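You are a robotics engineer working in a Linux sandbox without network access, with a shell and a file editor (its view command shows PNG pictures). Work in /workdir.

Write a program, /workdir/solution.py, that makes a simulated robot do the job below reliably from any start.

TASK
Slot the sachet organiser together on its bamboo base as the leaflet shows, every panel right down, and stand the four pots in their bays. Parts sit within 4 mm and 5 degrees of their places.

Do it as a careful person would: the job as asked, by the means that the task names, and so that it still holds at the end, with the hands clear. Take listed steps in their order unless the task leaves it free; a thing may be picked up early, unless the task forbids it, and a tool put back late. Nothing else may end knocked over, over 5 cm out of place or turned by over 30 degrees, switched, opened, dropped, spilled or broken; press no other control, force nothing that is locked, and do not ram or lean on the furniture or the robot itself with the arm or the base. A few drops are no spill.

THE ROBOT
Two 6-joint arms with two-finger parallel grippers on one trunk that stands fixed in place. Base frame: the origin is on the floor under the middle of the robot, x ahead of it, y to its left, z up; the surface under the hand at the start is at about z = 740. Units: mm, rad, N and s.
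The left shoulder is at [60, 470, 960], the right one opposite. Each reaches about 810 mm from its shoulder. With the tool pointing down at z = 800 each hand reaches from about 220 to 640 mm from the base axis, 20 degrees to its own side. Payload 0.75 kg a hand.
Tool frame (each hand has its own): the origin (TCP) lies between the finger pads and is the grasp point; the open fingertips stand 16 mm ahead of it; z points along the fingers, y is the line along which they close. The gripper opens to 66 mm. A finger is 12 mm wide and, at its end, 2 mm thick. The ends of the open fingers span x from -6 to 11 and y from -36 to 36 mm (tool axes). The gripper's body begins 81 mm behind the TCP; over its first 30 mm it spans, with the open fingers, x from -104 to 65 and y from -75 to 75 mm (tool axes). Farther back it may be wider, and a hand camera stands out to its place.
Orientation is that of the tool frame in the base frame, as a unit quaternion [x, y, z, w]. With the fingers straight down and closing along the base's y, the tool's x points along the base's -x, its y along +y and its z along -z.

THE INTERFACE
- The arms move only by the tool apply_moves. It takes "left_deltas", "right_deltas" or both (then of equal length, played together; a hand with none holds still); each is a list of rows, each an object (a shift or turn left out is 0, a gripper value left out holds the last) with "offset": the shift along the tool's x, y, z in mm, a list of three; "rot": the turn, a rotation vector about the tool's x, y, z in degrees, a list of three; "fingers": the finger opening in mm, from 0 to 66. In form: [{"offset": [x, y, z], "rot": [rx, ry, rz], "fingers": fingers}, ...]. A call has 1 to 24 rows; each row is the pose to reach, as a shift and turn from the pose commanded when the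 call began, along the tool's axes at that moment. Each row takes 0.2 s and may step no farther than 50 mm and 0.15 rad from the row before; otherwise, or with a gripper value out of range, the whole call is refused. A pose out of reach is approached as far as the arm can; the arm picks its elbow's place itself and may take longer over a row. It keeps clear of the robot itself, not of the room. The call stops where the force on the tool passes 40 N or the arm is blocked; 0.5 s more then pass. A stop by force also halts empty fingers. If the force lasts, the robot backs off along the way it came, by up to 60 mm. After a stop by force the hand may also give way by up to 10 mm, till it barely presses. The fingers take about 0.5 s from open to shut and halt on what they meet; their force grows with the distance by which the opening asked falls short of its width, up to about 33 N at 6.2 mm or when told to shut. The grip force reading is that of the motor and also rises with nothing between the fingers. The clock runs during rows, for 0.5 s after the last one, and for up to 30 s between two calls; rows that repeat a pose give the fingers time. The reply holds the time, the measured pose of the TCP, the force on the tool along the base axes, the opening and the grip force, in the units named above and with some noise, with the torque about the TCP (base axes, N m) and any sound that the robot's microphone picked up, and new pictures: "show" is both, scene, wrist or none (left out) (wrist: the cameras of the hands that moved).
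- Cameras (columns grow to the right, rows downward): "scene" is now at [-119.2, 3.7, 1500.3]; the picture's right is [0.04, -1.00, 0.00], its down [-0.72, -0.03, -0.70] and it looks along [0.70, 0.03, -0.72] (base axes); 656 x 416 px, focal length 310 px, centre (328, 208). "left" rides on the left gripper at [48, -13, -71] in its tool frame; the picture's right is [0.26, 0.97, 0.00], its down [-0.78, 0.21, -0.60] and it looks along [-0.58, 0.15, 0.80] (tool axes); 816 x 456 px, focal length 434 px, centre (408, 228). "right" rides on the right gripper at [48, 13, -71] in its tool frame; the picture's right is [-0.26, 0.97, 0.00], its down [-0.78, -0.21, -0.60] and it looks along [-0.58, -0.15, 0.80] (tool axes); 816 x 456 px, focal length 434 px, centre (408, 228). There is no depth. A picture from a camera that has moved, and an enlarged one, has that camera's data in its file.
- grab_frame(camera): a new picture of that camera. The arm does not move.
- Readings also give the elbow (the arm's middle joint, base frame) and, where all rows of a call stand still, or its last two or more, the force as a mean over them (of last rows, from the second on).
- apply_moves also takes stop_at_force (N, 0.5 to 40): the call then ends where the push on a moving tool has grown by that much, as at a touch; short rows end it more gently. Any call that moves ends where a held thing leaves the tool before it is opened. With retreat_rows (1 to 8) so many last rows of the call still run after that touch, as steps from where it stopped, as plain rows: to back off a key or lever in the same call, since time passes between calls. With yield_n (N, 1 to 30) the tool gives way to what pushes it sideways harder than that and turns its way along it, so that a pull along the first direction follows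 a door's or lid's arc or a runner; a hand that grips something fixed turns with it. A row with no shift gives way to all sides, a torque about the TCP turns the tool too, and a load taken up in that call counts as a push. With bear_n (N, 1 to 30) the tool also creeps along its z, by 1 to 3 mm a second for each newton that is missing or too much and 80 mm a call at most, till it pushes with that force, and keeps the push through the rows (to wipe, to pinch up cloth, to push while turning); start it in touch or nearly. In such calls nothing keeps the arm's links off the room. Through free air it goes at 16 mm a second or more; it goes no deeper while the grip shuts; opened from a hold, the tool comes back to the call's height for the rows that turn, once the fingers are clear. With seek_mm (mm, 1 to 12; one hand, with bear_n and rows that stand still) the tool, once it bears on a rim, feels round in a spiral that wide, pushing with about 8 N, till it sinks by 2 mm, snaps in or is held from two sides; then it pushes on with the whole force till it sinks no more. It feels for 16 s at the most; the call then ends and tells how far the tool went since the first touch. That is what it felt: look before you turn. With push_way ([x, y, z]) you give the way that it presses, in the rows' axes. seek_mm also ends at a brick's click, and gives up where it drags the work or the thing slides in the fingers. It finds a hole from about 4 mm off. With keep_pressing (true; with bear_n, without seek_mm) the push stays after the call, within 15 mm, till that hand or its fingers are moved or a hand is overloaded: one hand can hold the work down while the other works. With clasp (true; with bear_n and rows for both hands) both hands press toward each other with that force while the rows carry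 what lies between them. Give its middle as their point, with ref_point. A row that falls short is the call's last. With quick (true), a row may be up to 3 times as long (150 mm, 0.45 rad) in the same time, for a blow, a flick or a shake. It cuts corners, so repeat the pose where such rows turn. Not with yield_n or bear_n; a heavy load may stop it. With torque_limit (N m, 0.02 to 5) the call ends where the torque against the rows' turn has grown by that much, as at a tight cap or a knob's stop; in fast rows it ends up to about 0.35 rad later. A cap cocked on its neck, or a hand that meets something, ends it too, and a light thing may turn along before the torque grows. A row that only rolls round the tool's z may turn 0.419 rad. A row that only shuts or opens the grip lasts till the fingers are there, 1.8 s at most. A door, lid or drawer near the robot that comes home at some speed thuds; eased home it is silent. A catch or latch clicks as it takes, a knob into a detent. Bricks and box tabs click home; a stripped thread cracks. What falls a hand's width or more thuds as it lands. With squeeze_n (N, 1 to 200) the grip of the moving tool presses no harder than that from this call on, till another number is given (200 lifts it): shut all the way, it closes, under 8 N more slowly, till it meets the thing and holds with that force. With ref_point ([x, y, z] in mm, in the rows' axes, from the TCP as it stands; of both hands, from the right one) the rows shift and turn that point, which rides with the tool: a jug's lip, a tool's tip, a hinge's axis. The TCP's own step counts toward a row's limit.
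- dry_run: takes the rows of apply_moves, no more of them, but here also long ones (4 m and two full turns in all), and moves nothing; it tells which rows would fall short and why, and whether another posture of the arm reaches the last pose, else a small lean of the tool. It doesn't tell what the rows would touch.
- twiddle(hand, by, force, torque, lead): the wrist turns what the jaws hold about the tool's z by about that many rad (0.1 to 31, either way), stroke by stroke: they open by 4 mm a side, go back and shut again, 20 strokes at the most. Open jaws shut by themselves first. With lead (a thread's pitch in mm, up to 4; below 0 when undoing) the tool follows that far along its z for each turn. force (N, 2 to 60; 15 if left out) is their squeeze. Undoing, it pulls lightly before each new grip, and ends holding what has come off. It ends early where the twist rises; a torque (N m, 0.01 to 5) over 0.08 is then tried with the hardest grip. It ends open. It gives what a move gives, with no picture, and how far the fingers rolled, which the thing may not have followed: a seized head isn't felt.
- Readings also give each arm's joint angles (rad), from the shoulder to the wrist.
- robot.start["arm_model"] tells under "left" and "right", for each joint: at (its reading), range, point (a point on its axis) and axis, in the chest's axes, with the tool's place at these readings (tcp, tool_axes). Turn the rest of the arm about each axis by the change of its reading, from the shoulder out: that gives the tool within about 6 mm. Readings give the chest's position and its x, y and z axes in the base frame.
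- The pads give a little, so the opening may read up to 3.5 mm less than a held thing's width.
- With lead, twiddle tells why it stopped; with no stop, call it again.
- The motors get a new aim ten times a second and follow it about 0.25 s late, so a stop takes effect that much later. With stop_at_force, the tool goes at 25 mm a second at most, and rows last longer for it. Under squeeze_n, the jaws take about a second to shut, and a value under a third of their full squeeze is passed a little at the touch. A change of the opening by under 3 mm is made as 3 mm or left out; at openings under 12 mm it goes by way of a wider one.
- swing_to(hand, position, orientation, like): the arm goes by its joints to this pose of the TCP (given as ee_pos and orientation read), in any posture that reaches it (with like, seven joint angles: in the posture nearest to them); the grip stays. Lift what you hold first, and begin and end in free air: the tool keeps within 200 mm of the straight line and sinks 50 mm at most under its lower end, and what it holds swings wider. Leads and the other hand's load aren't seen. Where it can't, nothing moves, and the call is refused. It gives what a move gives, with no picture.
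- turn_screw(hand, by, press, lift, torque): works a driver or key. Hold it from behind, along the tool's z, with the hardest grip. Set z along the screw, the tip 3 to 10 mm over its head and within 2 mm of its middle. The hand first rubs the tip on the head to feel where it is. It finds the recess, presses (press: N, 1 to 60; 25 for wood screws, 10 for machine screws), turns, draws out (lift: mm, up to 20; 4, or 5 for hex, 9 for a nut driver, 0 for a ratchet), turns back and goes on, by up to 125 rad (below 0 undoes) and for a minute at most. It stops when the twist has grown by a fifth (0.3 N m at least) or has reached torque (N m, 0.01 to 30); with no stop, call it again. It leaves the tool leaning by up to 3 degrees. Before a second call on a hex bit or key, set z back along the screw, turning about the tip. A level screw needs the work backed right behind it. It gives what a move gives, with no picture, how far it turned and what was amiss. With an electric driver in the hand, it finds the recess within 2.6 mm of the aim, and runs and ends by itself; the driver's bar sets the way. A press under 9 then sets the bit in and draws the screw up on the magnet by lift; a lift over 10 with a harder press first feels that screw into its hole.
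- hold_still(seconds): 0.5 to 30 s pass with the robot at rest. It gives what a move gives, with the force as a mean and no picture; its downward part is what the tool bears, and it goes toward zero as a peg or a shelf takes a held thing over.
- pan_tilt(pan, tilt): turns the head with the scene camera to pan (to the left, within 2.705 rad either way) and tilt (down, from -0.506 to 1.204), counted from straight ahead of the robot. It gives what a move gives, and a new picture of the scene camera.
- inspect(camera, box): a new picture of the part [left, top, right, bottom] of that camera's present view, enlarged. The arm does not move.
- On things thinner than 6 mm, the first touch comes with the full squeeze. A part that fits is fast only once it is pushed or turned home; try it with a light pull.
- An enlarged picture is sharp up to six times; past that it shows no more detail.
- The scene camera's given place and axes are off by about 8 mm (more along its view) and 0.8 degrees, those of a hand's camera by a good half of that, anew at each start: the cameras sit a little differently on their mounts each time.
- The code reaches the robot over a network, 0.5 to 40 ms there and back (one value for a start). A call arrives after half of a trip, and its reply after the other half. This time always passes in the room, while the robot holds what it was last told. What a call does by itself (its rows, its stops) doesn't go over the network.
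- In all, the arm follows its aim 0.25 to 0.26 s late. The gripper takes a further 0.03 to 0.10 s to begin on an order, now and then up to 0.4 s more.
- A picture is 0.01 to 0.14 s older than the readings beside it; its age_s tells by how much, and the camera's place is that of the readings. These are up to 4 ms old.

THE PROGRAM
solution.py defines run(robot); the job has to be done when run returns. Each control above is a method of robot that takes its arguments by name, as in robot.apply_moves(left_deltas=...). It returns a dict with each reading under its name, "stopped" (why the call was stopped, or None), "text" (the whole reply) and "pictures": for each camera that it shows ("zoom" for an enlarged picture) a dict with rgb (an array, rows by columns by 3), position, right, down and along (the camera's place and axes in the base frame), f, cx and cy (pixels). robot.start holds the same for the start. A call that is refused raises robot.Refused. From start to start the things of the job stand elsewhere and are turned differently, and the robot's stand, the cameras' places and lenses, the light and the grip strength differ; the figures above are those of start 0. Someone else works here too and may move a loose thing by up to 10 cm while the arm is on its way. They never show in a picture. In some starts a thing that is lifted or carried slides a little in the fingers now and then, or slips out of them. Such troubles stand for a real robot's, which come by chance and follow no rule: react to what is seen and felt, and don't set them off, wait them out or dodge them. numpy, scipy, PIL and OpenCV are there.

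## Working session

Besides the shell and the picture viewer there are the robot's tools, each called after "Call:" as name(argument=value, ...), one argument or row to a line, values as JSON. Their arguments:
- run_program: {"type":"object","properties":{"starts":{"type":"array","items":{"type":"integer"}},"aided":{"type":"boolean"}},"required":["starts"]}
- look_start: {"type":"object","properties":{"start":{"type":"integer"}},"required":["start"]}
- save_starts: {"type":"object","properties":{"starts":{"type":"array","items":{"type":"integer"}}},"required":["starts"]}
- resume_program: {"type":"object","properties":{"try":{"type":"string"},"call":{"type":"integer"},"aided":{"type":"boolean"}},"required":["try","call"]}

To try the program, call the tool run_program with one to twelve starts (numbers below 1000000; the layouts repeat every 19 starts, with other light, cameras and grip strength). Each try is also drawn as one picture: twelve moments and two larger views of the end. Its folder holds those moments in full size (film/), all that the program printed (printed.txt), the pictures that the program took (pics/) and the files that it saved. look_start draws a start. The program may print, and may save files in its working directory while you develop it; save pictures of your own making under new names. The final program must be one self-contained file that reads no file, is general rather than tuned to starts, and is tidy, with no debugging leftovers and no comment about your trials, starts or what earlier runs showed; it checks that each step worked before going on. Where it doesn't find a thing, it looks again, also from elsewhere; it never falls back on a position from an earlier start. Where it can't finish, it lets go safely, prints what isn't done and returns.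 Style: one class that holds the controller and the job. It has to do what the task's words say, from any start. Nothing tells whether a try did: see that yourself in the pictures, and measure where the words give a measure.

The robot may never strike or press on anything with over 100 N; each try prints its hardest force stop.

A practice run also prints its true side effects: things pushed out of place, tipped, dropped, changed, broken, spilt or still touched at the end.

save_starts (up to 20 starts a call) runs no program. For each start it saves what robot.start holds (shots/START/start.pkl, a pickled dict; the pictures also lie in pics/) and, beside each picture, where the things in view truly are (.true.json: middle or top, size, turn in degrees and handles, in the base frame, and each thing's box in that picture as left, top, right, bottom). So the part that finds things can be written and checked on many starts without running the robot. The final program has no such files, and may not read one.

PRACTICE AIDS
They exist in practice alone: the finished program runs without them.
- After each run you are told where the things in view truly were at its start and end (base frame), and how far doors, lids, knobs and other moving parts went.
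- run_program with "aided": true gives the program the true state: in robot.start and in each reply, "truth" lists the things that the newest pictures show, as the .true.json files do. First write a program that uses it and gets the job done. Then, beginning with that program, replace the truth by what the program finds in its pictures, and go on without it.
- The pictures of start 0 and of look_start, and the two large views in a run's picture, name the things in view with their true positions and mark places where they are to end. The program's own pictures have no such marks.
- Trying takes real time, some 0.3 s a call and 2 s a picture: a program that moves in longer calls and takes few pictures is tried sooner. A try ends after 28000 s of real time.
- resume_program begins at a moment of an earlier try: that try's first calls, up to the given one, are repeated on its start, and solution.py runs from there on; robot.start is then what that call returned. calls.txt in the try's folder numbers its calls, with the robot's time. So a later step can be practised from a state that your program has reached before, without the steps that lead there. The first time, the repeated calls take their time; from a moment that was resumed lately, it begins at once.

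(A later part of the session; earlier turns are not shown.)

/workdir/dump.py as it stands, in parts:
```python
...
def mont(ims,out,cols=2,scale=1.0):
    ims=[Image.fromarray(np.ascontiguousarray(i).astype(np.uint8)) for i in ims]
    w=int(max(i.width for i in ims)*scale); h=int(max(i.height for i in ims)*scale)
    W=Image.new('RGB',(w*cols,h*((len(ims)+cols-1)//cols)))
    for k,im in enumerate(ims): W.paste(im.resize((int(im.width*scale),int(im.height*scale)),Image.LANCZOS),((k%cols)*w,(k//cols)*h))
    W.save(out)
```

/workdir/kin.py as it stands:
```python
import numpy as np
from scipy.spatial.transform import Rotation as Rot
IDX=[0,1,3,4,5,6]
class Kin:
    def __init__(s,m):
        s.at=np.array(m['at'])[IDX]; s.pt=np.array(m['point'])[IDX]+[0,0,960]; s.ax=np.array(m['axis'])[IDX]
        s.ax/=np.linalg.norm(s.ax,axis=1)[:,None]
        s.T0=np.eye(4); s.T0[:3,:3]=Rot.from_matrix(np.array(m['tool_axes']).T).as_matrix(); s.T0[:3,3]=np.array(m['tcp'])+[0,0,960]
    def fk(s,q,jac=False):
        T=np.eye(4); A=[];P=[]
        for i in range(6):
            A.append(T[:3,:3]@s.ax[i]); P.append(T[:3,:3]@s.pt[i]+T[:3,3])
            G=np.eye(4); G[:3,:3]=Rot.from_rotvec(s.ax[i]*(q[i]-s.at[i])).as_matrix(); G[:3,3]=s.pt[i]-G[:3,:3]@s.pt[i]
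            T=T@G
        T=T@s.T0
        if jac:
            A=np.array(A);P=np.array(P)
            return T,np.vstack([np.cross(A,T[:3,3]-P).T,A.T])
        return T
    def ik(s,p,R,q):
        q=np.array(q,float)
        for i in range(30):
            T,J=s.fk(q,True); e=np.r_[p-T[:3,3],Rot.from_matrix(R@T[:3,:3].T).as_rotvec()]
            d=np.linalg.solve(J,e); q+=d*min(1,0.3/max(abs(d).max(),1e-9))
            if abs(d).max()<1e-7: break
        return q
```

```bash
cd /workdir; cat src/d_fit.py src/e_arm.py
```

```text
    # ------------------------------------------------------------------ fitting the model to pictures

    def as_view(self, picture, camera):
        rgb = cv2.GaussianBlur(np.asarray(picture["rgb"], np.float32), (0, 0), 0.7)
        view = Record(rgb=rgb, camera=camera, f=picture["f"], centre=np.array([picture["cx"], picture["cy"]]),
                      size=np.array(rgb.shape[1::-1]), extra=[])
        view.robot_depth = self.robot_depth(view)
        return view

    @staticmethod
    def camera_pose(picture):
        T = np.eye(4)
        T[:3, :3] = Rotation.from_matrix(np.array([picture[k] for k in ("right", "down", "along")]).T).as_matrix()
        T[:3, 3] = picture["position"]
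        return T

    def project(self, view, points):
        """Pixels and depths of points in the world."""
        p = transform(inverse(self.place_of(view.camera)), points)
        depth = np.maximum(p[..., 2], 1.0)
        return view.centre + view.f * p[..., :2] / depth[..., None], depth

    def hidden_by(self, thing, eye, points):
        """Which of the points the thing hides from the eye."""
        shape = thing.shape
        to_local = inverse(self.place_of(thing) @ shape.frame)
        start, ray = transform(to_local, points), (eye - points) @ to_local[:3, :3].T
        ray = ray / np.linalg.norm(ray, axis=1)[:, None] + 1e-9
        a, b = (shape.low + 0.1 - start) / ray, (shape.high - 0.1 - start) / ray
        enter, leave = np.maximum(np.minimum(a, b).max(axis=1), 1.2), np.maximum(a, b).min(axis=1)
        hidden = leave > enter
        if hidden.any():
            t = enter[hidden, None] + np.linspace(0.1, 0.9, 5) * (leave - enter)[hidden, None]
            cell = (start[hidden, None, :2] + t[..., None] * ray[hidden, None, :2] - shape.low[:2]) * 2 + 0.5
            hidden[hidden] = shape.raster[cell[..., 1].astype(int), cell[..., 0].astype(int)].sum(axis=1) > 1
        return hidden

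    def visible_edges(self, view, thing):
        """The thing's edge samples that the view shows, with their outward normals in the picture."""
        shape, T = thing.shape, self.place_of(thing)
        eye = self.place_of(view.camera)[:3, 3]
        ray = shape.points - transform(inverse(T), eye)
        ray /= np.linalg.norm(ray, axis=1)[:, None]
        inner, outer = -(ray * shape.inner).sum(axis=1), -(ray * shape.outer).sum(axis=1)
        outline = (inner > 0) != (outer > 0)
        crease = (np.minimum(inner, outer) > 0.03) & (shape.colour == "black")
        points = transform(T, shape.points)
        pixel, depth = self.project(view, points)
        keep = np.where(shape.marking, inner > 0, outline | crease) & (depth > 20)
        keep &= ((pixel > 4) & (pixel < view.size - 4)).all(axis=1)
        tangent = self.project(view, points + shape.tangent @ T[:3, :3].T)[0] - pixel
        scale = np.linalg.norm(tangent, axis=1) + 1e-9
        stride = np.maximum(1, np.round(5 / scale)).astype(int)
        index = np.flatnonzero(keep & (np.arange(len(keep)) % stride == 0) & (scale > 0.15 * view.f / depth))
        if thing.name != "finger":
            cell = pixel[index].astype(int)
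            index = index[depth[index] < view.robot_depth[cell[:, 1], cell[:, 0]]]
            for other in self.things:
                if len(index) and (other is not thing or shape.colour == "black"):
                    index = index[~self.hidden_by(other, eye, points[index])]
        tangent = tangent[index] / scale[index, None]
        normal = np.c_[tangent[:, 1], -tangent[:, 0]]
        away = np.where((inner[index] > outer[index])[:, None] | shape.marking[index, None],
                        shape.outer[index], shape.inner[index])
        facing = np.where((inner[index] > outer[index])[:, None] | shape.marking[index, None],
                          shape.inner[index], shape.outer[index])
        off_face = away - facing * (away * facing).sum(axis=1)[:, None]
        outward = self.project(view, points[index] + off_face @ T[:3, :3].T)[0] - pixel[index]
        normal *= np.sign((normal * outward).sum(axis=1))[:, None]
        return Record(thing=thing, view=view, points=points[index], pixel=pixel[index], depth=depth[index],
                      normal=normal, crease=~(outline | shape.marking)[index])

    @staticmethod
    def chroma(rgb):
        rgb = rgb + 8.0
        return np.log(np.stack([rgb[..., 0], rgb[..., 2]], axis=-1) / rgb[..., 1:2])

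    def likeness(self, rgb, colour):
        """A measure that falls by about 1 or more across an outline from a thing of that colour."""
        if colour == "black":
            return -2.0 * np.log(rgb.mean(axis=-1) + 12)
        if colour == "bamboo":
            return (rgb[..., 0] - rgb[..., 2]) / 25
        chroma = self.chroma(rgb)
        if colour == "grey":
            return (chroma[..., 0] - chroma[..., 1]) / 0.15
        if colour == "table":
            return (chroma[..., 1] - chroma[..., 0]) / 0.3 + 2.0 * np.log(rgb.mean(axis=-1) + 12)
        return -np.linalg.norm(chroma - 1.5 * np.array(CHROMA[colour]), axis=-1) / 0.25

    def find_edges(self, edges, reach, count=5):
        """For each sample, the likeliest edges in the picture along its normal: offsets and weights."""
        steps = np.arange(-reach - 4, reach + 5)
        line = edges.pixel[:, None] + steps[:, None] * edges.normal[:, None] - 0.5
        profile = 0
        for side in (-1.5, 0, 1.5):
            at = (line + side * edges.normal[:, None, ::-1] * [1, -1]).astype(np.float32)
            profile = profile + cv2.remap(edges.view.rgb, at, None, cv2.INTER_LINEAR,
                                          borderMode=cv2.BORDER_REPLICATE) / 3
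        slope = np.linalg.norm(profile[:, 2:] - profile[:, :-2], axis=-1)[:, 2:-2]
        before, here, after = slope[:, :-2], slope[:, 1:-1], slope[:, 2:]
        like = self.likeness(profile, edges.thing.shape.colour)
        fall = like[:, 2:-6] - like[:, 6:-2]
        if edges.thing.shape.colour == "black":
            sense = np.clip(np.abs(fall), 0, 1) * np.where(edges.crease[:, None] | (fall < 0), 0.5, 1)
        else:
            sense = np.clip(fall, 0, 1)
        weight = sense * here ** 2 / (here ** 2 + 12 ** 2) * ((here > before) & (here >= after))
        offset = steps[4:-4] + 0.5 * (before - after) / np.minimum(before - 2 * here + after, -1e-6)
        best = np.argsort(-weight * (1 - 0.3 * np.abs(steps[4:-4]) / reach), axis=1)[:, :count]
        return np.take_along_axis(offset, best, 1), np.take_along_axis(weight, best, 1)

    def edge_jacobian(self, edges, free):
        """How far each sample moves along its normal, in pixels, for each free twist."""
        view = edges.view
        R = self.place_of(view.camera)[:3, :3]
        inward = -((edges.pixel - view.centre) * edges.normal).sum(axis=1)
        gradient = np.c_[view.f * edges.normal, inward] / edges.depth[:, None] @ R.T
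        blocks = []
        for node, basis in free:
            sign = self.rides_on(edges.thing, node) - self.rides_on(view.camera, node)
            T = self.place_of(node)
            moment = np.cross(edges.points - T[:3, 3], gradient)
            blocks.append(sign * np.c_[gradient @ T[:3, :3], moment @ T[:3, :3]] @ basis)
        return np.hstack(blocks)

    @staticmethod
    def settle_edges(jacobian, offset, weight, noise, share, guesses, total, widths):
        """Moves each guess to the nearest edges through narrowing windows; returns the best one."""
        unit = np.eye(len(total))
        for width in widths:
            variance = noise ** 2 + width ** 2
            gap = offset - (guesses @ jacobian.T)[..., None]
            pull = weight * np.exp(-0.5 * gap ** 2 / variance[:, None])
            found = pull.sum(axis=2)
            target = (pull * gap).sum(axis=2) / (found + 1e-9)
            w = share * found / (found + 0.12) / variance
            information = (jacobian.T * w[:, None, :]) @ jacobian + unit
            score = (share * np.log1p(found / 0.12)).sum(axis=1) - 0.5 * ((guesses + total) ** 2).sum(axis=1)
            force = (w * target) @ jacobian - guesses - total
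            guesses = guesses + np.linalg.solve(information, force[..., None])[..., 0]
        best = np.argmax(score)
        return guesses[best], information[best], score[best]

    def fit(self, views, things, free, guesses=24):
        """Moves the free nodes, each within its spread, until the things' edges lie on the pictures' edges.

        Returns for each thing the share and number of its samples that found an edge, and for
        each free node the covariance of its twist.
        """
        ends = np.cumsum([0] + [basis.shape[1] for _, basis in free])
        total, information, result = np.zeros(ends[-1]), np.eye(ends[-1]), Record(seen={}, cov={}, score=0.0)
        for turn in range(3):
            groups = [self.visible_edges(view, thing) for view in views for thing in things + view.extra]
            groups = [g for g in groups if len(g.depth) > 3]
            if not groups:
                break
            for g in groups:
                g.jacobian = self.edge_jacobian(g, free)
                g.doubt = np.linalg.norm(g.jacobian, axis=1) * (1, 0.15, 0.04)[turn]
                g.offset, g.weight = self.find_edges(g, int(np.clip(3 * g.doubt.max(), 6, 110)))
                g.noise = np.hypot(0.55, 0.12 * g.view.f / g.depth)
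                g.share = np.full(len(g.depth), min(1, 50 / len(g.depth)))
            jacobian, doubt, *data = (np.concatenate([getattr(g, key) for g in groups])
                                      for key in ("jacobian", "doubt", "offset", "weight", "noise", "share"))
            starts = self.random.normal(size=((guesses, guesses // 3 + 1, 1)[turn], ends[-1])) * (1, 0.15, 0)[turn]
            starts[0] = 0
            widths = [doubt * k for k in (0.5, 0.35, 0.25, 0.15, 0.1, 0.05, 0.02, 0, 0, 0)]
            step, information, result.score = self.settle_edges(jacobian, *data, starts, total, widths)
            total += step
            for (node, basis), a, b in zip(free, ends, ends[1:]):
                node.T = node.T @ from_twist(basis @ step[a:b])
            for g in groups:
                gap = np.abs(g.offset - (g.jacobian @ step)[:, None])
                g.found = ((gap < 2 * g.noise[:, None]) & (g.weight > 0.15)).any(axis=1)
        result.groups = groups
        for thing in things + [thing for view in views for thing in view.extra]:
            found = np.concatenate([[]] + [g.found[~g.crease] for g in groups if g.thing is thing])
            result.seen[thing] = Record(share=found.mean() if len(found) else 0.0, count=len(found))
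        covariance = np.linalg.inv(information)
        for (node, basis), a, b in zip(free, ends, ends[1:]):
            result.cov[node] = basis @ covariance[a:b, a:b] @ basis.T
        return result


    def robot_depth(self, view):
        """For each pixel, the depth beyond which the robot's own hands and arms hide things."""
        depth = np.full(view.size[::-1], 1e9, np.float32)
        hulls = []
        for hand in self.hands.values():
            tool = self.place_of(hand.tool)
            for side, part in product((1, -1), FINGER_HULLS):
                hulls.append(transform(tool, (np.array(part) + [0, hand.gap / 2, 0]) * [1, side, 1]))
            if view.camera is not hand.camera:
                hulls += [transform(tool, list(product(*box))) for box in HAND_BOXES]
                cube = ARM_RADIUS * np.array(list(product((-1, 1), repeat=3)))
                hulls += [np.vstack([a + cube, b + cube]) for a, b in zip(hand.links, hand.links[1:])]
        for hull in hulls:
            pixel, distance = self.project(view, hull)
            if distance.max() > 1:
                mask = np.zeros(depth.shape, np.uint8)
                outline = cv2.convexHull(np.clip(pixel, -3e4, 3e4).astype(np.int32))
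                cv2.fillConvexPoly(mask, outline, 1)
                cv2.polylines(mask, [outline], True, 1, 9)
                depth[mask > 0] = np.minimum(depth[mask > 0], distance.mean())
        return depth

    # ------------------------------------------------------------------ kinematics

    def new_hand(self, name):
        start = self.robot.start
        model = start["arm_model"][name]
        moving = [k for k, (low, high) in enumerate(model["range"]) if high > low]
        chest, home = pose(*start["chest position"]), pose(*model["tcp"])
        home[:3, :3] = Rotation.from_matrix(np.array(model["tool_axes"]).T).as_matrix()
        axes = np.array(model["axis"])[moving]
        tool = self.node("tool")
        hand = Record(name=name, moving=moving, at=np.array(model["at"])[moving], home=chest @ home,
                      limits=np.array(model["range"])[moving], points=transform(chest, model["point"])[moving],
                      axes=axes / np.linalg.norm(axes, axis=1)[:, None], tool=tool,
                      camera=self.new_camera(name, tool), held=None, correction=np.eye(4),
                      command=None, sag=np.zeros(6), lag=np.zeros(6))
        read = pose(*start[name + "_ee_pos"])
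        read[:3, :3] = Rotation.from_quat(start[name + "_orientation"]).as_matrix()
        hand.camera.T = inverse(read) @ hand.camera.T
        hand.wrist = transform(inverse(hand.home), hand.points[4])
        self.set_errors(hand, ARM_ERROR_MEAN)
        return hand

    @staticmethod
    def set_errors(hand, errors):
        """Takes an arm's calibration: its joints' zeros, its tool's offset and its mount's offset."""
        shoulder = pose(*hand.points[1])
        hand.zero, hand.tip = errors[:6], from_twist(errors[6:12])
        hand.mount = shoulder @ from_twist(errors[12:]) @ inverse(shoulder)

    @staticmethod
    def forward(hand, q):
        """The nominal tool pose at joint angles q, with the joints' places and axes."""
        T, points, axes = np.eye(4), [], []
        for axis, point, angle in zip(hand.axes, hand.points, q - hand.at):
            points.append(transform(T, point))
            axes.append(T[:3, :3] @ axis)
            T = T @ hinge(axis, angle, point)
        return T @ hand.home, np.array(points), np.array(axes)

    def jacobian(self, hand, q):
        T, points, axes = self.forward(hand, q)
        return np.vstack([np.cross(axes, T[:3, 3] - points).T, axes.T])

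    def tool_at(self, hand, q):
        """Where the tool truly is when the joints read q."""
        return hand.correction @ hand.mount @ self.forward(hand, q + hand.zero)[0] @ hand.tip

    def joints_for(self, hand, T, reach=REACH):
        """The joint readings that truly put the tool at T, or None if it is out of reach."""
        T = inverse(hand.correction @ hand.mount) @ T @ inverse(hand.tip)
        a, (_, shoulder, elbow, _, home_wrist, _) = hand.axes, hand.points
        wrist = transform(T, hand.wrist) - shoulder
        upper, lower = elbow - shoulder, home_wrist - elbow
        if not MIN_REACH < np.linalg.norm(wrist) < reach:
            return None
        bend = (wrist @ wrist - upper @ upper - lower @ lower) / (2 * np.linalg.norm(upper) * np.linalg.norm(lower))
        turn = np.zeros(6)
        turn[0] = angle_about(a[0], home_wrist - shoulder, wrist)
        home_bend = angle_about(a[2], upper, lower)
        turn[2] = np.sign(home_bend) * np.arccos(bend) - home_bend
        waist, forearm = hinge(a[0], turn[0])[:3, :3], hinge(a[2], turn[2])[:3, :3]
        turn[1] = angle_about(a[1], upper + forearm @ lower, waist.T @ wrist)
        rest = (waist @ hinge(a[1], turn[1])[:3, :3] @ forearm).T @ T[:3, :3] @ hand.home[:3, :3].T
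        home_bend = angle_about(a[4], a[3], a[5])
        turn[4] = np.sign(home_bend) * np.arccos(np.clip(a[3] @ rest @ a[5], -1, 1)) - home_bend
        pitch = hinge(a[4], turn[4])[:3, :3]
        turn[3] = angle_about(a[3], pitch @ a[5], rest @ a[5])
        turn[5] = angle_about(a[5], a[4], (hinge(a[3], turn[3])[:3, :3] @ pitch).T @ rest @ a[4])
        q = (hand.at + turn - hand.zero + np.pi) % (2 * np.pi) - np.pi
        inside = ((q > hand.limits[:, 0] + 0.06) & (q < hand.limits[:, 1] - 0.06)).all()
        return q if inside and q[4] > 0.2 else None

    def take_reading(self, reply):
        reply = self.reading = {**self.reading, "stopped": None, **reply}
        for name, hand in self.hands.items():
            q = np.array(reply[name + "_joint angles"])[hand.moving]
            miss = np.array(reply[name + "_ee_pos"]) - self.forward(hand, q)[0][:3, 3]
            slope = self.jacobian(hand, q)[:3]
            hand.q = q + slope.T @ np.linalg.solve(slope @ slope.T + 100 ** 2 * np.eye(3), miss)
            hand.gap = reply[name + "_finger_gap"]
            hand.tool.T = self.tool_at(hand, hand.q)
            hand.links = self.forward(hand, hand.q)[1][[1, 2, 4]]

    # ------------------------------------------------------------------ moving an arm

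    def command_for(self, hand, q):
        """The pose to command so that the joints, which sag and lag, come to read q."""
        lever = np.linalg.norm((self.forward(hand, q)[0][:3, 3] - hand.points[1])[:2]) * np.eye(6)[1]
        sag, friction = SAG + SHOULDER_SAG * lever, FRICTION + SHOULDER_FRICTION * lever
        return self.forward(hand, q + sag + hand.sag + friction * hand.lag)[0]

    def take_command(self, hand):
        """Makes the arm's commanded pose known again, by commanding the pose that it holds."""
        hand.lag = np.zeros(6)
        T = self.command_for(hand, hand.q)
        self.take_reading(self.robot.swing_to(hand=hand.name, position=T[:3, 3].tolist(),
                                              orientation=Rotation.from_matrix(T[:3, :3]).as_quat().tolist()))
        hand.command, hand.aim = T, hand.q

    def drive(self, hand, path, fingers=None):
        """Leads the joints through a path, one entry a row."""
        commands = []
        for q in path:
            hand.lag = np.clip(hand.lag + (q - hand.aim) / REVERSAL, -1, 1)
            hand.aim = q
            commands.append(self.command_for(hand, q))
        for first in range(0, len(commands), 24):
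            rows = []
            for T in commands[first:first + 24]:
                twist = to_twist(inverse(hand.command) @ T)
                rows.append({"offset": twist[:3].tolist(), "rot": np.degrees(twist[3:]).tolist()})
                if fingers is not None:
                    rows[-1]["fingers"] = float(fingers)
            self.take_reading(self.robot.apply_moves(**{hand.name + "_deltas": rows}))
            hand.command = T
            stopped = self.reading["stopped"]
            if stopped:
                self.take_command(hand)
                raise Trouble(f"the {hand.name} arm was stopped: {stopped}")

    def follow(self, hand, corners, pace, fingers=None):
        """Drives along straight joint moves between the corners, at most pace mm a row, easing in and out."""
        path = np.vstack([np.linspace(a, b, 8, endpoint=False) for a, b in zip(corners, corners[1:])] + corners[-1:])
        poses = [self.forward(hand, q)[0] for q in path]
        steps = np.array([to_twist(inverse(A) @ B) for A, B in zip(poses, poses[1:])])
        length = np.maximum(np.linalg.norm(steps[:, :3], axis=1), 330 * np.linalg.norm(steps[:, 3:], axis=1))
        length = np.r_[0, np.cumsum(length + 1e-6)]
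        count = int(length[-1] / pace) + 3
        speed = np.minimum(3, np.minimum(np.arange(count) + 1, count - np.arange(count)))
        at = np.cumsum(speed) / speed.sum() * length[-1]
        self.drive(hand, np.array([np.interp(at, length, joint) for joint in path.T]).T, fingers)

    def reachable(self, hand, T):
        q = self.joints_for(hand, T)
        if q is None:
            raise Trouble(f"the {hand.name} hand cannot reach {T[:3, 3].round()}")
        return q

    def glide(self, hand, *poses, pace=8.0, fingers=None):
        """Moves the tool along straight lines through the poses."""
        poses = [self.tool_at(hand, hand.aim), *poses]
        corners = [self.reachable(hand, between(A, B, share))
                   for A, B in zip(poses, poses[1:]) for share in (0.25, 0.5, 0.75, 1)]
        self.follow(hand, [hand.aim] + corners, pace, fingers)

    def settle(self, hand, T, tolerance=1.2, point=(0, 0, 0), weights=(1, 1, 0.6)):
        """Brings the tool to T in free air, until a point that rides on it is within the tolerance.

        A joint that is asked for a tiny step sticks and then jumps too far. So the wrist is left
        as it is when nearly right, and the arm's joints make up for it by creeping.
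        """
        goal = self.reachable(hand, T)
        for _ in range(10):
            lever = hand.tool.T[:3, :3] @ point
            miss = transform(T, point) - hand.tool.T[:3, 3] - lever
            step = goal - hand.q
            step[3:] *= np.abs(step[3:]) > 0.0055
            if np.linalg.norm(miss * weights) < tolerance and not step[3:].any():
                break
            slope = self.jacobian(hand, hand.q)
            slope = slope[:3] + np.cross(slope[3:].T, lever).T
            step[:3] = np.linalg.solve(slope[:, :3], miss - slope[:, 3:] @ step[3:])
            hand.aim, hand.lag = hand.q, np.zeros(6)
            self.drive(hand, [hand.q + step] * (3 if np.abs(step).max() > 2 * REVERSAL else 6))
            hand.sag = np.clip(hand.sag + 0.5 * (hand.aim - hand.q), -0.03, 0.03)
        hand.aim = hand.q

    def set_fingers(self, hand, opening):
        self.drive(hand, [hand.aim] * 4, opening)
```

```bash
cd /workdir; cat src/f_look.py src/g_path.py
```

```text
    # ------------------------------------------------------------------ looking

    def new_camera(self, name, parent):
        picture = self.robot.start["pictures"][name]
        camera = self.node(name, self.camera_pose(picture), parent)
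        camera.lens = Record(camera=camera, f=picture["f"], centre=np.array([picture["cx"], picture["cy"]]),
                             size=np.array(np.shape(picture["rgb"])[1::-1]))
        return camera

    def snap(self, camera, points=None, margin=25.0):
        """A new view from a camera, enlarged round the points if some are given."""
        if points is None:
            self.take_reading(self.robot.grab_frame(camera=camera.name))
            return self.as_view(self.reading["pictures"][camera.name], camera)
        lens = camera.lens
        pixel, depth = self.project(lens, points)
        extent = np.ptp(pixel, axis=0) + 2 * margin * lens.f / depth.min()
        size = lens.size * np.clip((extent / lens.size).max(), 1 / 6, 1)
        corner = np.clip((pixel.min(axis=0) + pixel.max(axis=0) - size) / 2, 0, lens.size - size)
        self.take_reading(self.robot.inspect(camera=camera.name, box=[int(v) for v in (*corner, *corner + size)]))
        return self.as_view(self.reading["pictures"]["zoom"], camera)

    def colour_maps(self, view):
        """For each colour, how much of each pixel's neighbourhood has it; the light is judged by the table."""
        chroma, light = self.chroma(view.rgb), view.rgb.mean(axis=2)
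        spots = np.array(list(product(range(-250, 100, 15), range(-450, 450, 15), [0])))
        column, row = np.clip(self.project(view, transform(self.table.T, spots))[0], 0, view.size - 1).astype(int).T
        chroma += CHROMA["table"] - np.median(chroma[row, column], axis=0)
        light /= np.median(light[row, column])
        distances = [np.linalg.norm(chroma - np.clip(chroma @ hue / np.dot(hue, hue), 0.75, 1.8)[..., None] * hue,
                                    axis=2) for hue in CHROMA.values()]
        masks = {name: np.argmin(distances, axis=0) == k for k, name in enumerate(CHROMA)}
        masks["black"] = (masks["grey"] | masks["table"]) * np.clip((0.85 - light) / 0.2, 0, 1)
        masks["table"] &= light > 0.5
        return {name: cv2.GaussianBlur(mask.astype(np.float32), (0, 0), 1.2) for name, mask in masks.items()}

    def template(self, thing):
        """Points in a thing's frame, with the colour that the picture should show there, and their weight."""
        family, back = self.family(thing), inverse(thing.T)
        whole = transform(back, self.outline_of(family))
        middle, extent = np.r_[0, 0, whole[:, 2].mean()], np.abs(whole[:, :2]).max(axis=0)
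        groups = []
        for colour in {member.shape.colour for member in family}:
            points = transform(back, self.outline_of([m for m in family if m.shape.colour == colour]))
            points = points[self.random.choice(len(points), 50)]
            if colour != "black":
                points = middle + (points - middle) * np.r_[0.97 - 4 / extent, 0.9]
            groups.append((points, colour, 1.0))
        outline = rectangle(*(2.08 * extent + 20))
        ring = np.vstack([np.linspace(a, b, 8, endpoint=False) for a, b in zip(outline, np.roll(outline, 1, axis=0))])
        ring = np.c_[ring, np.full(len(ring), TABLE_Z - thing.T[2, 3])]
        return groups + [(ring, "table", -0.5 if thing is self.table else 0.7)]

    def candidates(self, view, thing, count=3):
        """The places where the picture looks most like the thing, the likeliest first."""
        maps, template = self.colour_maps(view), self.template(thing)

        def rate(places, yaws):
            rows = []
            for yaw in yaws:
                score = 0
                for points, colour, weight in template:
                    world = transform(pose(z=thing.T[2, 3], yaw=yaw), points) + (places @ np.eye(2, 3))[:, None]
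                    pixel = self.project(view, world)[0].astype(np.float32) - 0.5
                    score = score + weight * cv2.remap(maps[colour], pixel, None, cv2.INTER_LINEAR).mean(axis=1)
                rows.append(np.c_[places, np.full(len(places), yaw), score])
            return np.vstack(rows)

        turn = 15 if thing is self.table else 45 if thing in self.pots else 60
        span = np.array([250, 250]) if thing is self.table else np.array(TABLE_SIZE[:2]) / 2 - 20
        places = transform(self.table.T, list(product(*(np.arange(-s, s, 14) for s in span), [0])))[:, :2]
        for other in self.things:
            if other.parent is None and other is not thing:
                places = places[self.distance_to(other.T, other.shape, places) > 20]
        rated, found = rate(places, heading(thing.T) + np.arange(-turn, turn, 10)), []
        for _ in range(count):
            best = rated[np.argmax(rated[:, 3])]
            rated = rated[np.linalg.norm(rated[:, :2] - best[:2], axis=1) > 40]
            fine = rate(best[:2] + np.mgrid[-15:16:3, -15:16:3].reshape(2, -1).T, best[2] + np.arange(-24, 25, 3))
            found.append(fine[np.argmax(fine[:, 3])])
        return [pose(x, y, thing.T[2, 3], yaw) for x, y, yaw, _ in sorted(found, key=lambda f: -f[3])]

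    @staticmethod
    def distance_to(T, shape, points):
        """How far points lie, seen from above, from the footprint of a board or pot placed at T."""
        local = (points[:, :2] - T[:2, 3]) @ T[:2, :2]
        return np.linalg.norm(np.maximum(np.abs(local) - shape.high[:2], 0), axis=1)

    @staticmethod
    def confirmed(result, things, share=0.6):
        """Whether enough of the things' edges were found where the model has them."""
        seen = [result.seen[thing] for thing in things]
        count = sum(s.count for s in seen)
        return count >= 30 and sum(s.share * s.count for s in seen) > share * count

    def find(self, thing):
        """Searches the table for a thing that stands on it; returns the close view that confirms it, or None."""
        before, family = thing.T, self.family(thing)
        for T in self.candidates(self.snap(self.head), thing):
            thing.T = T
            view = self.snap(self.head, self.outline_of(family))
            fits = []
            for yaw in (0, 22, -22, 45) if thing in self.pots else (0,):
                thing.T = T @ pose(yaw=yaw)
                fits.append((self.fit([view], family, [(thing, spread(6, 6, yaw=6 if yaw else 3))], 50), thing.T))
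            result, thing.T = max(fits, key=lambda fit: fit[0].score)
            if self.confirmed(result, family, 0.5):
                self.things += [member for member in family if member not in self.things]
                return view
        thing.T = before
        return None

    def survey(self):
        """Finds the table and all on it, and calibrates the head's camera by them."""
        roots = [self.base, self.divider_holder, self.wall_holder, *self.pots]
        for pan, tilt in ((0.08, 0.82), (0.25, 0.75), (-0.1, 0.9)):
            self.take_reading(self.robot.pan_tilt(pan=pan, tilt=tilt))
            picture = self.reading["pictures"]["scene"]
            self.head.T, self.things = self.camera_pose(picture), []
            wide = self.as_view(picture, self.head)
            self.table.T = self.candidates(wide, self.table, 1)[0]
            self.fit([wide], [self.table], [(self.table, spread(20, 20, yaw=2)),
                                            (self.head, spread(5, 5, 12, 0.6, 0.6, 0.6))])
            views = {}
            for root in roots + roots:
                view = None if root in views else self.find(root)
                if view:
                    views[root] = view
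                    free = [(thing, spread(2, 2, yaw=1)) for thing in [self.table, *views]]
                    self.fit([wide, *views.values()], [self.table, *self.things],
                             free + [(self.head, spread(2, 2, 4, 0.2, 0.2, 0.2))], 3)
            if len(views) == len(roots):
                return
        raise Trouble("cannot find the " + ", ".join(root.name for root in roots if root not in views))

    # ------------------------------------------------------------------ calibrating an arm

    def viewpoint(self, hand, target, yaw, tilt, height):
        """A tool pose at this height from which the hand's camera sees the target just beyond the fingertips."""
        T = downward(z=height, yaw=yaw, tilt=tilt)
        camera = T @ hand.camera.T
        ray = camera[:3, :3] @ [0, -0.2, 1]
        offset = target - camera[:3, 3]
        return self.within_reach(hand, shifted(T, offset - ray * offset[2] / ray[2]))

    def within_reach(self, hand, T):
        """The pose, drawn toward the shoulder if the arm would have to stretch for it."""
        wrist = transform(T, hand.wrist) - hand.points[1]
        room = np.sqrt(max(EASY_REACH ** 2 - wrist[2] ** 2, 0)) / np.linalg.norm(wrist[:2])
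        return shifted(T, np.r_[wrist[:2] * min(room - 1, 0), 0])

    def calibrate_camera(self, hand):
        """Finds where the camera sits on the hand from the outline of the fingers."""
        views = []
        for opening in (24, OPEN):
            self.set_fingers(hand, opening)
            views.append(self.snap(hand.camera))
            views[-1].extra = [self.node("finger", pose(y=side * hand.gap / 2), hand.tool, self.finger_shape(side))
                               for side in (1, -1)]
        before = hand.camera.T
        result = self.fit(views, [], [(hand.camera, spread(3.5, 3.5, 5, 0.3, 0.3, 0.3))], 100)
        if not self.confirmed(result, list(result.seen), 0.7):
            hand.camera.T = before
        return hand.camera.T is not before

    def calibrate(self, hand, holder):
        """Finds the errors of an arm's readings from pictures of the things in several postures."""
        sightings, camera_known = [], False
        for thing, swing, tilt in ((self.base, 0, 20), (self.base, 35, 10), (self.base, -35, 25), (self.base, 10, 0),
                                   (holder, 25, 0), (holder, -25, 25), (holder, -60, 10)):
            target = thing.T[:3, 3]
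            yaw = np.degrees(np.arctan2(*(target - hand.points[1])[1::-1])) + swing * SIDE[hand.name]
            self.travel(hand, self.viewpoint(hand, target, yaw, tilt, TABLE_Z + 235))
            camera_known = camera_known or self.calibrate_camera(hand)
            doubt = spread(5, 5, 3, 1.2, 1.2, 1.2) if len(sightings) > 1 else spread(12, 12, 4, 2, 2, 2.5)
            result = self.fit([self.snap(hand.camera)], [self.table, *self.things], [(hand.tool, doubt)], 150)
            if camera_known and self.confirmed(result, [self.table, *self.things], 0.65):
                noise = result.cov[hand.tool] + spread(0.5, 0.5, 0.5, 0.08, 0.08, 0.08) ** 2
                sightings.append((hand.q, inverse(hand.tool.T), np.linalg.inv(np.linalg.cholesky(noise))))
                self.explain(hand, sightings)
        if len(sightings) < 3:
            raise Trouble(f"the {hand.name} hand's camera does not show the parts")

    def explain(self, hand, sightings):
        """Sets the arm's errors to those that best explain where its tool was seen."""
        def residuals(scaled):
            self.set_errors(hand, ARM_ERROR_MEAN + ARM_ERROR_SPREAD * scaled)
            return np.concatenate([scaled] + [weight @ to_twist(back @ self.tool_at(hand, q))
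                                              for q, back, weight in sightings])

        residuals(least_squares(residuals, np.zeros(18), loss="soft_l1", f_scale=2.0, max_nfev=15).x)
        hand.tool.T = self.tool_at(hand, hand.q)

    # ------------------------------------------------------------------ keeping clear

    @staticmethod
    def hand_hulls(opening):
        """The fingers and the body of a hand as convex sets of points in the tool's frame."""
        fingers = [(np.array(part) + [0, opening / 2, 0]) * [1, side, 1] for part in FINGER_HULLS for side in (1, -1)]
        return fingers + [np.array(list(product(*box)), float) for box in HAND_BOXES]

    @staticmethod
    def clearance(hulls, poses, obstacles):
        """The least distance from the hulls, at any of the poses, to the table and the obstacles' points."""
        least = min(transform(T, hull)[:, 2].min() for T in poses for hull in hulls) - TABLE_Z
        faces = [ConvexHull(hull).equations for hull in hulls]
        for T in poses:
            points = transform(inverse(T), obstacles)
            for hull, face in zip(hulls, faces):
                near = points[((points > hull.min(axis=0) - 40) & (points < hull.max(axis=0) + 40)).all(axis=1)]
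                if len(near):
                    least = min(least, (near @ face[:, :3].T + face[:, 3]).max(axis=1).min())
        return min(least, 40)

    def obstacles(self, hand, *ignored):
        """Points on all that the hand must not touch: the things, and the other hand with what it holds."""
        other = self.hands[OTHER[hand.name]]
        corners = transform(other.tool.T, np.vstack(self.hand_hulls(other.gap)))
        things = [thing for thing in self.things if thing is not hand.held and thing not in ignored]
        return np.vstack([self.outline_of(things), corners, np.linspace(*other.links[1:], 12)])

    def travel(self, hand, T, fingers=None):
        """Takes the tool and what it holds to T, as high over the things on the way as is needed."""
        hand.correction = np.eye(4)
        start, goal = self.tool_at(hand, hand.aim), self.reachable(hand, T)
        hulls, obstacles = self.hand_hulls(OPEN), self.obstacles(hand)
        if hand.held:
            hulls.append(transform(hand.held.T, hand.held.shape.corners))
        enough = min(25, self.clearance(hulls, [start, T], obstacles) - 3)
        routes = []
        for rise in (None, 0, 40, 80, 120, 170):
            corners = [hand.aim, goal]
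            if rise is not None:
                level = min(start[2, 3], T[2, 3]) + rise + 30
                above = [shifted(end, [0, 0, max(level - end[2, 3], 0)]) for end in (start, T)]
                vias = [self.joints_for(hand, self.within_reach(hand, end)) for end in above]
                corners[1:1] = [q for q in vias if q is not None]
            poses = [self.tool_at(hand, q) for a, b in zip(corners, corners[1:])
                     for q in np.linspace(a, b, 3 + int(np.abs(b - a).max() / 0.05))]
            routes.append((self.clearance(hulls, poses, obstacles), corners))
            if routes[-1][0] >= enough:
                break
        room, corners = max(routes, key=lambda route: route[0])
        if room < min(enough, 5):
            raise Trouble(f"the {hand.name} hand finds no free way")
        self.follow(hand, corners, 24 if hand.held else 36, fingers)

    def park(self, hand):
        """Takes a hand out of the other's way and out of the head's view."""
        self.travel(hand, downward(290, SIDE[hand.name] * 560, TABLE_Z + 380))
```

View /workdir/start0/pics/000_scene.png

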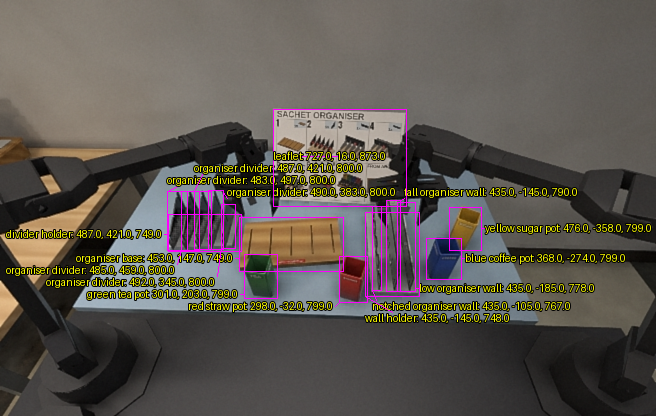

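```bash
cd /workdir; cat lay.py; python3 lay.py; cat t15.py; cat w0.py; ls runs; ls shots/0 shots/0/pics
```

```text
import json,numpy as np
def layout(s):
    T={}
    for c in ['scene','left','right']:
        ts=json.load(open(f'/workdir/shots/{s}/pics/000_{c}.true.json'))['things']
        for n in set(t['name'] for t in ts):
            if n not in T: T[n]=[t for t in ts if t['name']==n]
    return T
if __name__=='__main__':
  SL=np.array([60,470]);SR=np.array([60,-470])
  for s in range(19):
    T=layout(s); b=T['organiser base'][0]; c=np.array(b['centre'][:2]); a=np.radians(b['yaw']); ex=np.array([np.cos(a),np.sin(a)]); ey=np.array([-ex[1],ex[0]])
    d=lambda p:'%3d/%3d'%(np.linalg.norm(p-SL),np.linalg.norm(p-SR))
    print(s,c,b['yaw'],'slots',' '.join(d(c+ex*k*62) for k in range(-2,3)),'| bays',' '.join(d(c+ex*(k+.5)*62+ey*31) for k in range(-2,2)),'| div',d(np.array(T['organiser divider'][-1]['centre'][:2])),'wall',d(np.array(T['notched organiser wall'][0]['centre'][:2])),'pots',*[d(np.array(T[n][0]['centre'][:2])) for n in T if 'pot' in n and n[0] in 'ry'], T.get('leaflet',[{}])[0].get('centre'))
0 [453. 147.] -83.0 slots 427/830 465/780 508/731 555/684 604/640 | bays 470/823 509/775 552/728 598/684 | div 449/922 wall 686/523 pots 926/430 555/498 [727.0, 16.0, 873.0]
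1 [477.  36.] -89.0 slots 517/754 558/703 601/655 648/609 697/567 | bays 561/747 601/699 645/653 692/610 | div 447/856 wall 803/524 pots 1040/513 537/550 None
2 [521.  94.] -78.0 slots 504/811 547/768 594/728 644/691 695/657 | bays 548/812 591/772 638/734 687/700 | div 403/902 wall 773/603 pots 917/511 469/636 None
3 [489. 161.] -94.0 slots 475/872 498/817 528/763 563/710 603/658 | bays 515/859 540/805 571/753 607/702 | div 495/1006 wall 712/616 pots 893/572 518/561 None
4 [492.  23.] -59.0 slots 501/703 561/676 621/655 682/639 742/628 | bays 540/717 599/694 659/676 719/663 | div 399/797 wall 789/447 pots 1031/542 634/420 None
5 [440.  86.] -86.0 slots 453/774 494/723 540/673 588/626 639/581 | bays 497/766 538/717 583/669 632/625 | div 456/896 wall 673/499 pots 963/558 506/542 None
6 [540. 119.] -76.0 slots 505/840 548/798 594/759 643/724 694/692 | bays 549/842 592/803 638/767 686/734 | div 434/906 wall 741/595 pots 978/644 556/563 None
7 [534. 176.] -84.0 slots 491/896 522/848 557/801 597/756 641/714 | bays 533/891 564/845 601/800 641/758 | div 452/966 wall 706/655 pots 912/626 428/709 None
8 [535. 119.] -85.0 slots 516/850 551/802 590/756 633/713 679/672 | bays 559/846 594/800 634/757 677/716 | div 578/979 wall 767/624 pots 987/611 570/555 None
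9 [551. 105.] -86.0 slots 539/849 573/801 611/756 653/713 698/673 | bays 581/845 616/799 655/756 697/716 | div 541/956 wall 727/557 pots 938/554 582/570 None
10 [476.  48.] -91.0 slots 513/766 550/714 592/664 637/616 685/571 | bays 556/757 594/707 636/660 681/615 | div 502/900 wall 736/466 pots 978/469 592/489 None
11 [489.   7.] -83.0 slots 535/728 582/683 631/641 682/602 735/567 | bays 579/727 625/685 674/646 725/610 | div 410/752 wall 752/445 pots 1040/573 635/428 [750.0, 68.0, 873.0]
12 [528.  46.] -78.0 slots 535/775 582/734 631/696 682/662 735/632 | bays 579/778 626/739 674/704 725/673 | div 479/851 wall 755/529 pots 900/463 548/546 None
13 [550. 170.] -84.0 slots 508/900 539/852 574/806 614/762 657/721 | bays 550/895 581/849 618/806 658/764 | div 512/979 wall 704/591 pots 936/585 482/683 None
14 [455. 150.] -90.0 slots 440/842 471/788 508/735 549/683 594/634 | bays 482/830 514/777 551/726 593/677 | div 345/926 wall 656/547 pots 858/555 474/581 [767.0, 173.0, 873.0]
15 [555.  50.] -90.0 slots 576/812 610/764 649/717 690/674 735/633 | bays 619/807 654/761 692/718 734/677 | div 549/887 wall 778/557 pots 1046/586 554/626 None
16 [487. 125.] -99.0 slots 498/845 520/788 548/732 582/677 620/624 | bays 538/829 561/774 591/719 625/666 | div 419/921 wall 711/570 pots 867/434 425/639 [750.0, 173.0, 873.0]
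17 [530. 102.] -85.0 slots 520/833 556/785 596/740 640/697 687/657 | bays 563/829 600/784 640/741 684/701 | div 415/891 wall 715/560 pots 935/592 586/554 None
18 [484. 130.] -89.0 slots 473/837 506/785 543/734 585/685 629/638 | bays 516/828 549/778 587/729 628/682 | div 414/911 wall 697/480 pots 954/503 534/527 [761.0, 186.0, 873.0]
exec(open('t14.py').read().split('for s in range(19,29)')[0])
ims=[]
class D(Organiser):
    def candidates(s,v,t,count=3):
        c=super().candidates(v,t,count)
        if t.name in s.tr and t.name not in s.done:
            a=s.tr[t.name]; print('   ',t.name,[(*(T[:2,3]-a['centre'][:2]).round().tolist(),round((heading(T)-a['yaw']+45)%90-45)) for T in c[:2]],end=' '); s.cur=t.name
        return c
    def confirmed(s,r,things,share=.6):
        n=sum(r.seen[t].count for t in things); sh=sum(r.seen[t].count*r.seen[t].share for t in things)/max(n,1); t=things[0]
        if t.name not in s.done:
            a=s.tr[t.name]; s.done.add(t.name); print('->',(t.T[:2,3]-a['centre'][:2]).round(),round((heading(t.T)-a['yaw']+45)%90-45),round(sh,2),n)
            if sh<.6: ims.append(draw(s,r.groups[0].view,r))
        return super().confirmed(r,things,share)
for s in (21,23,26):
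    L=log('010_start%d'%s); T=layout(s%19); o=D(Fake(L)); t=time.time(); o.done=set(); print(s)
    tr=[T['organiser base'][0],T['organiser divider'][2],T['tall organiser wall'][0]]+[[T[n][0] for n in T if n.startswith(c)][0] for c in POT_COLOURS]
    o.tr={n.name:a for n,a in zip([o.base,o.divider_holder,o.wall_holder]+o.pots,tr)}
    try: o.survey()
    except Trouble as e: print(e); continue
mont(ims[:4],'pics/m1.png',2,1)
from dev import *
from lay import layout
import time
m=module(); globals().update({k:v for k,v in vars(m).items() if k[:2]!='__'})
from kin import Kin,IDX
def mk():
    o=Organiser.__new__(Organiser); o.random=np.random.default_rng(0); o.hands={}; o.things=[]; return o
def world(o,T):
    def P(t,z): return pose(*t['centre'][:2],z,t['yaw'])
    base=o.node('base',P(T['organiser base'][0],758),None,o.block_shape(BASE_SIZE,'bamboo',[rectangle(*m.GROOVE,0,(k*PITCH,0)) for k in range(-2,3)]))
    d=T['organiser divider'][2]; dh=o.node('dh',P(d,758),None,o.block_shape(DIVIDER_HOLDER.size,'grey'))
    w=T['tall organiser wall'][0]; wh=o.node('wh',P(w,756)@pose(yaw=-90),None,o.block_shape(WALL_HOLDER.size,'grey'))
    ds=[o.node('div',pose(38*k,0,0,90),dh,o.divider_shape()) for k in range(-2,3)]
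    ws=[o.node(n,pose(40*k,0,-12,90),wh,o.wall_shape(n)) for k,n in zip((-1,0,1),('notched','tall','low'))]
    ps=[o.node(c,P([T[n][0] for n in T if n.startswith(c)][0],740),None,o.pot_shape(c)) for c in POT_COLOURS]
    o.things=[base,dh,wh]+ds+ws+ps
    return base,dh,wh,ds,ws,ps
def read(d,h):
    T=np.eye(4); T[:3,:3]=Rotation.from_quat(d[h+'_orientation']).as_matrix(); T[:3,3]=d[h+'_ee_pos']; return T
def hand(o,d,h,p):
    tool=o.node('tool',read(d,h)); cam=o.node('cam',inverse(tool.T)@o.camera_pose(p),tool)
    o.hands={h:Record(tool=tool,camera=cam,gap=d[h+'_finger_gap'],links=[])}; return o.hands[h]
def fingercal(o,L,h,gaps=(0,1,2,3)):
    D=[d for d in L if d['tag']=='fing' and h in d['pictures']]
    H=hand(o,D[0],h,D[0]['pictures'][h]); T0=H.camera.T.copy(); V=[]
    for k in gaps:
        d=D[k]; v=o.as_view(d['pictures'][h],H.camera); V.append(v)
        v.extra=[o.node('finger',pose(0,s*d[h+'_finger_gap']/2),H.tool,o.finger_shape(s)) for s in(1,-1)]
    r=o.fit(V,[],[(H.camera,spread(2.5,2.5,5,.5,.5,.5))])
    return H,T0,V,r
002_start1
003_start0
004_start0
005_start0
006_start0
007_start0
008_start18
009_start0
009_start1
009_start2
009_start3
010_start19
010_start20
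010_start21
010_start22
010_start23
010_start24
010_start25
010_start26
010_start27
010_start28
011_start0
011_start1
011_start2
012_start0
012_start1
shots/0:
pics
start.pkl

shots/0/pics:
000_left.json
000_left.png
000_left.true.json
000_right.json
000_right.png
000_right.true.json
000_scene.json
000_scene.png
000_scene.true.json
```

```bash
cd /workdir; cat dump.py; cat lib0.py | head -60; ls runs/007_start0 runs/007_start0/pics | head -80; cat runs/007_start0/calls.txt | head -20
```

```text
import pickle,sys,numpy as np
from PIL import Image
def pics(run,pred):
    L=pickle.load(open(run+'/log.pkl','rb'))
    return [p['rgb'] for d in L if pred(d['tag']) for p in d.get('pictures',{}).values()]
def mont(ims,out,cols=2,scale=1.0):
    ims=[Image.fromarray(np.ascontiguousarray(i).astype(np.uint8)) for i in ims]
    w=int(max(i.width for i in ims)*scale); h=int(max(i.height for i in ims)*scale)
    W=Image.new('RGB',(w*cols,h*((len(ims)+cols-1)//cols)))
    for k,im in enumerate(ims): W.paste(im.resize((int(im.width*scale),int(im.height*scale)),Image.LANCZOS),((k%cols)*w,(k//cols)*h))
    W.save(out)
import numpy as np, pickle, os, time
from scipy.spatial.transform import Rotation as Rot
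np.set_printoptions(precision=2,suppress=True,linewidth=200)
def down(yaw=0,pitch=0,roll=0):
    return Rot.from_euler('z',yaw,degrees=True).as_matrix()@Rot.from_euler('y',-pitch,degrees=True).as_matrix()@Rot.from_euler('x',roll,degrees=True).as_matrix()@np.diag([-1.,1,-1])
class B:
    def __init__(s,robot):
        s.robot=robot; s.r=robot.start; s.log=[]
        s.cmd={h:s.pose(h) for h in('left','right')}
        s.truth=robot.start.get('truth')
        s.rec('start',s.r)
    def rec(s,tag,r):
        d={k:v for k,v in r.items() if k not in('text',)}
        d['tag']=tag; d['cmd']={h:(c[0].copy(),c[1].copy()) for h,c in s.cmd.items()}
        s.log.append(d)
    def save(s):
        pickle.dump(s.log,open('log.pkl','wb'))
    def pose(s,h):
        return np.array(s.r[h+'_ee_pos'],float),Rot.from_quat(s.r[h+'_orientation']).as_matrix()
    def swing(s,h,p,R,tag='swing'):
        s.r=s.robot.swing_to(hand=h,position=[float(x) for x in p],orientation=[float(x) for x in Rot.from_matrix(R).as_quat()])
        s.cmd[h]=(np.array(p,float),R); s.rec(tag,s.r)
    def move(s,h,p=None,R=None,f=None,step=40,rstep=0.13,hold=0,tag='move',**kw):
        p0,R0=s.cmd[h]
        p=p0 if p is None else np.array(p,float); R=R0 if R is None else R
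        d=R0.T@(p-p0); w=Rot.from_matrix(R0.T@R).as_rotvec()
        n=int(max(1,np.ceil(np.linalg.norm(d)/step),np.ceil(np.linalg.norm(w)/rstep)))
        if n+hold>24:
            s.move(h,(p0+p)/2,R0@Rot.from_rotvec(w/2).as_matrix(),f,step,rstep,0)
            return s.move(h,p,R,f,step,rstep,hold,tag,**kw)
        rows=[]
        for k in list(range(1,n+1))+[n]*hold:
            row={'offset':[float(x) for x in d*k/n],'rot':[float(x) for x in np.degrees(w*k/n)]}
            if f is not None: row['fingers']=f
            rows.append(row)
        s.r=s.robot.apply_moves(**{h+'_deltas':rows},**kw)
        s.cmd[h]=(p,R)
        if s.r['stopped']:
            print('STOPPED',s.r['stopped']); s.cmd[h]=s.pose(h)
        s.rec(tag,s.r)
        return s.r
    def show(s,h,tag=''):
        p,R=s.pose(h); pc,Rc=s.cmd[h]
        print(tag,'t',s.r['time_s'],'p',p,'err',p-pc,'rot',np.degrees(Rot.from_matrix(R@Rc.T).as_rotvec()),'F',s.r[h+'_contact_force'],'gap',s.r[h+'_finger_gap'],s.r[h+'_grasp_force'])
    def grab(s,cam,tag='grab'):
        r=s.robot.grab_frame(camera=cam); d=dict(s.r); d.update(r); s.rec(tag,d); return r['pictures'][cam]
    def zoom(s,cam,box,tag='zoom'):
        r=s.robot.inspect(camera=cam,box=[int(b) for b in box]); d=dict(s.r); d.update(r); d['cam']=cam; s.rec(tag,d); return r['pictures']['zoom']
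    def T(s,name):
        return [t for t in s.truth if t['name']==name]
def px(p,P):
    d=np.array(P,float)-p['position']; z=d@p['along']
    return np.stack([p['cx']+p['f']*(d@p['right'])/z,p['cy']+p['f']*(d@p['down'])/z],-1)
runs/007_start0:
calls.txt
film
film.png
log.pkl
pics
printed.txt
solution.py

runs/007_start0/pics:
000_left.json
000_left.png
000_right.json
000_right.png
000_scene.json
000_scene.png
009_scene.json
009_scene.png
010_zoom.json
010_zoom.png
015_right.json
015_right.png
017_right.json
017_right.png
019_right.json
019_right.png
022_right.json
022_right.png
024_scene.json
024_scene.png
025_zoom.json
025_zoom.png
026_zoom.json
026_zoom.png
035_right.json
035_right.png
037_right.json
037_right.png
039_right.json
039_right.png
042_right.json
042_right.png
044_scene.json
044_scene.png
045_zoom.json
045_zoom.png
046_zoom.json
046_zoom.png
055_right.json
055_right.png
057_right.json
057_right.png
059_right.json
059_right.png
062_right.json
062_right.png
064_scene.json
064_scene.png
065_zoom.json
065_zoom.png
066_zoom.json
066_zoom.png
1 2.2 s swing_to
2 3.9 s apply_moves
3 6.0 s apply_moves
4 7.5 s apply_moves
5 10.2 s apply_moves
6 13.5 s apply_moves
7 14.6 s pan_tilt
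8 14.7 s inspect
9 17.8 s apply_moves
10 20.7 s apply_moves
11 21.8 s apply_moves
12 21.8 s grab_frame
13 23.3 s apply_moves
14 23.3 s grab_frame
15 24.9 s apply_moves
16 24.9 s grab_frame
17 27.8 s apply_moves
18 27.8 s grab_frame
19 30.9 s apply_moves
20 32.3 s pan_tilt
```

```bash
cd /workdir; python3 -c "
from dump import *
import glob
fs=['runs/007_start0/pics/%s.png'%n for n in ('015_right','019_right','022_right','042_right')]
mont([np.array(Image.open(f).convert('RGB')) for f in fs],'pics/m1.png',2,0.8)
import pickle
L=pickle.load(open('runs/007_start0/log.pkl','rb'))
print([ (d['tag']) for d in L][:25])
s=pickle.load(open('shots/0/start.pkl','rb'))
print(s['arm_model']['left']['range'])
"
```

```text
['start', 'swing', 'move', 'move', 'move', 'move', 'move', 'pt', 'zoom', 'move', 'move', 'move', 'grab', 'move', 'grab', 'move', 'grab', 'move', 'grab', 'move', 'pt', 'zoom', 'zoom', 'move', 'move']
[[-3.05433, 3.05433], [-1.81514, 1.22173], [0.0, 0.0], [0.03491, 3.10669], [-3.05433, 3.05433], [-1.8326, 2.19911], [-3.05433, 3.05433]]
```

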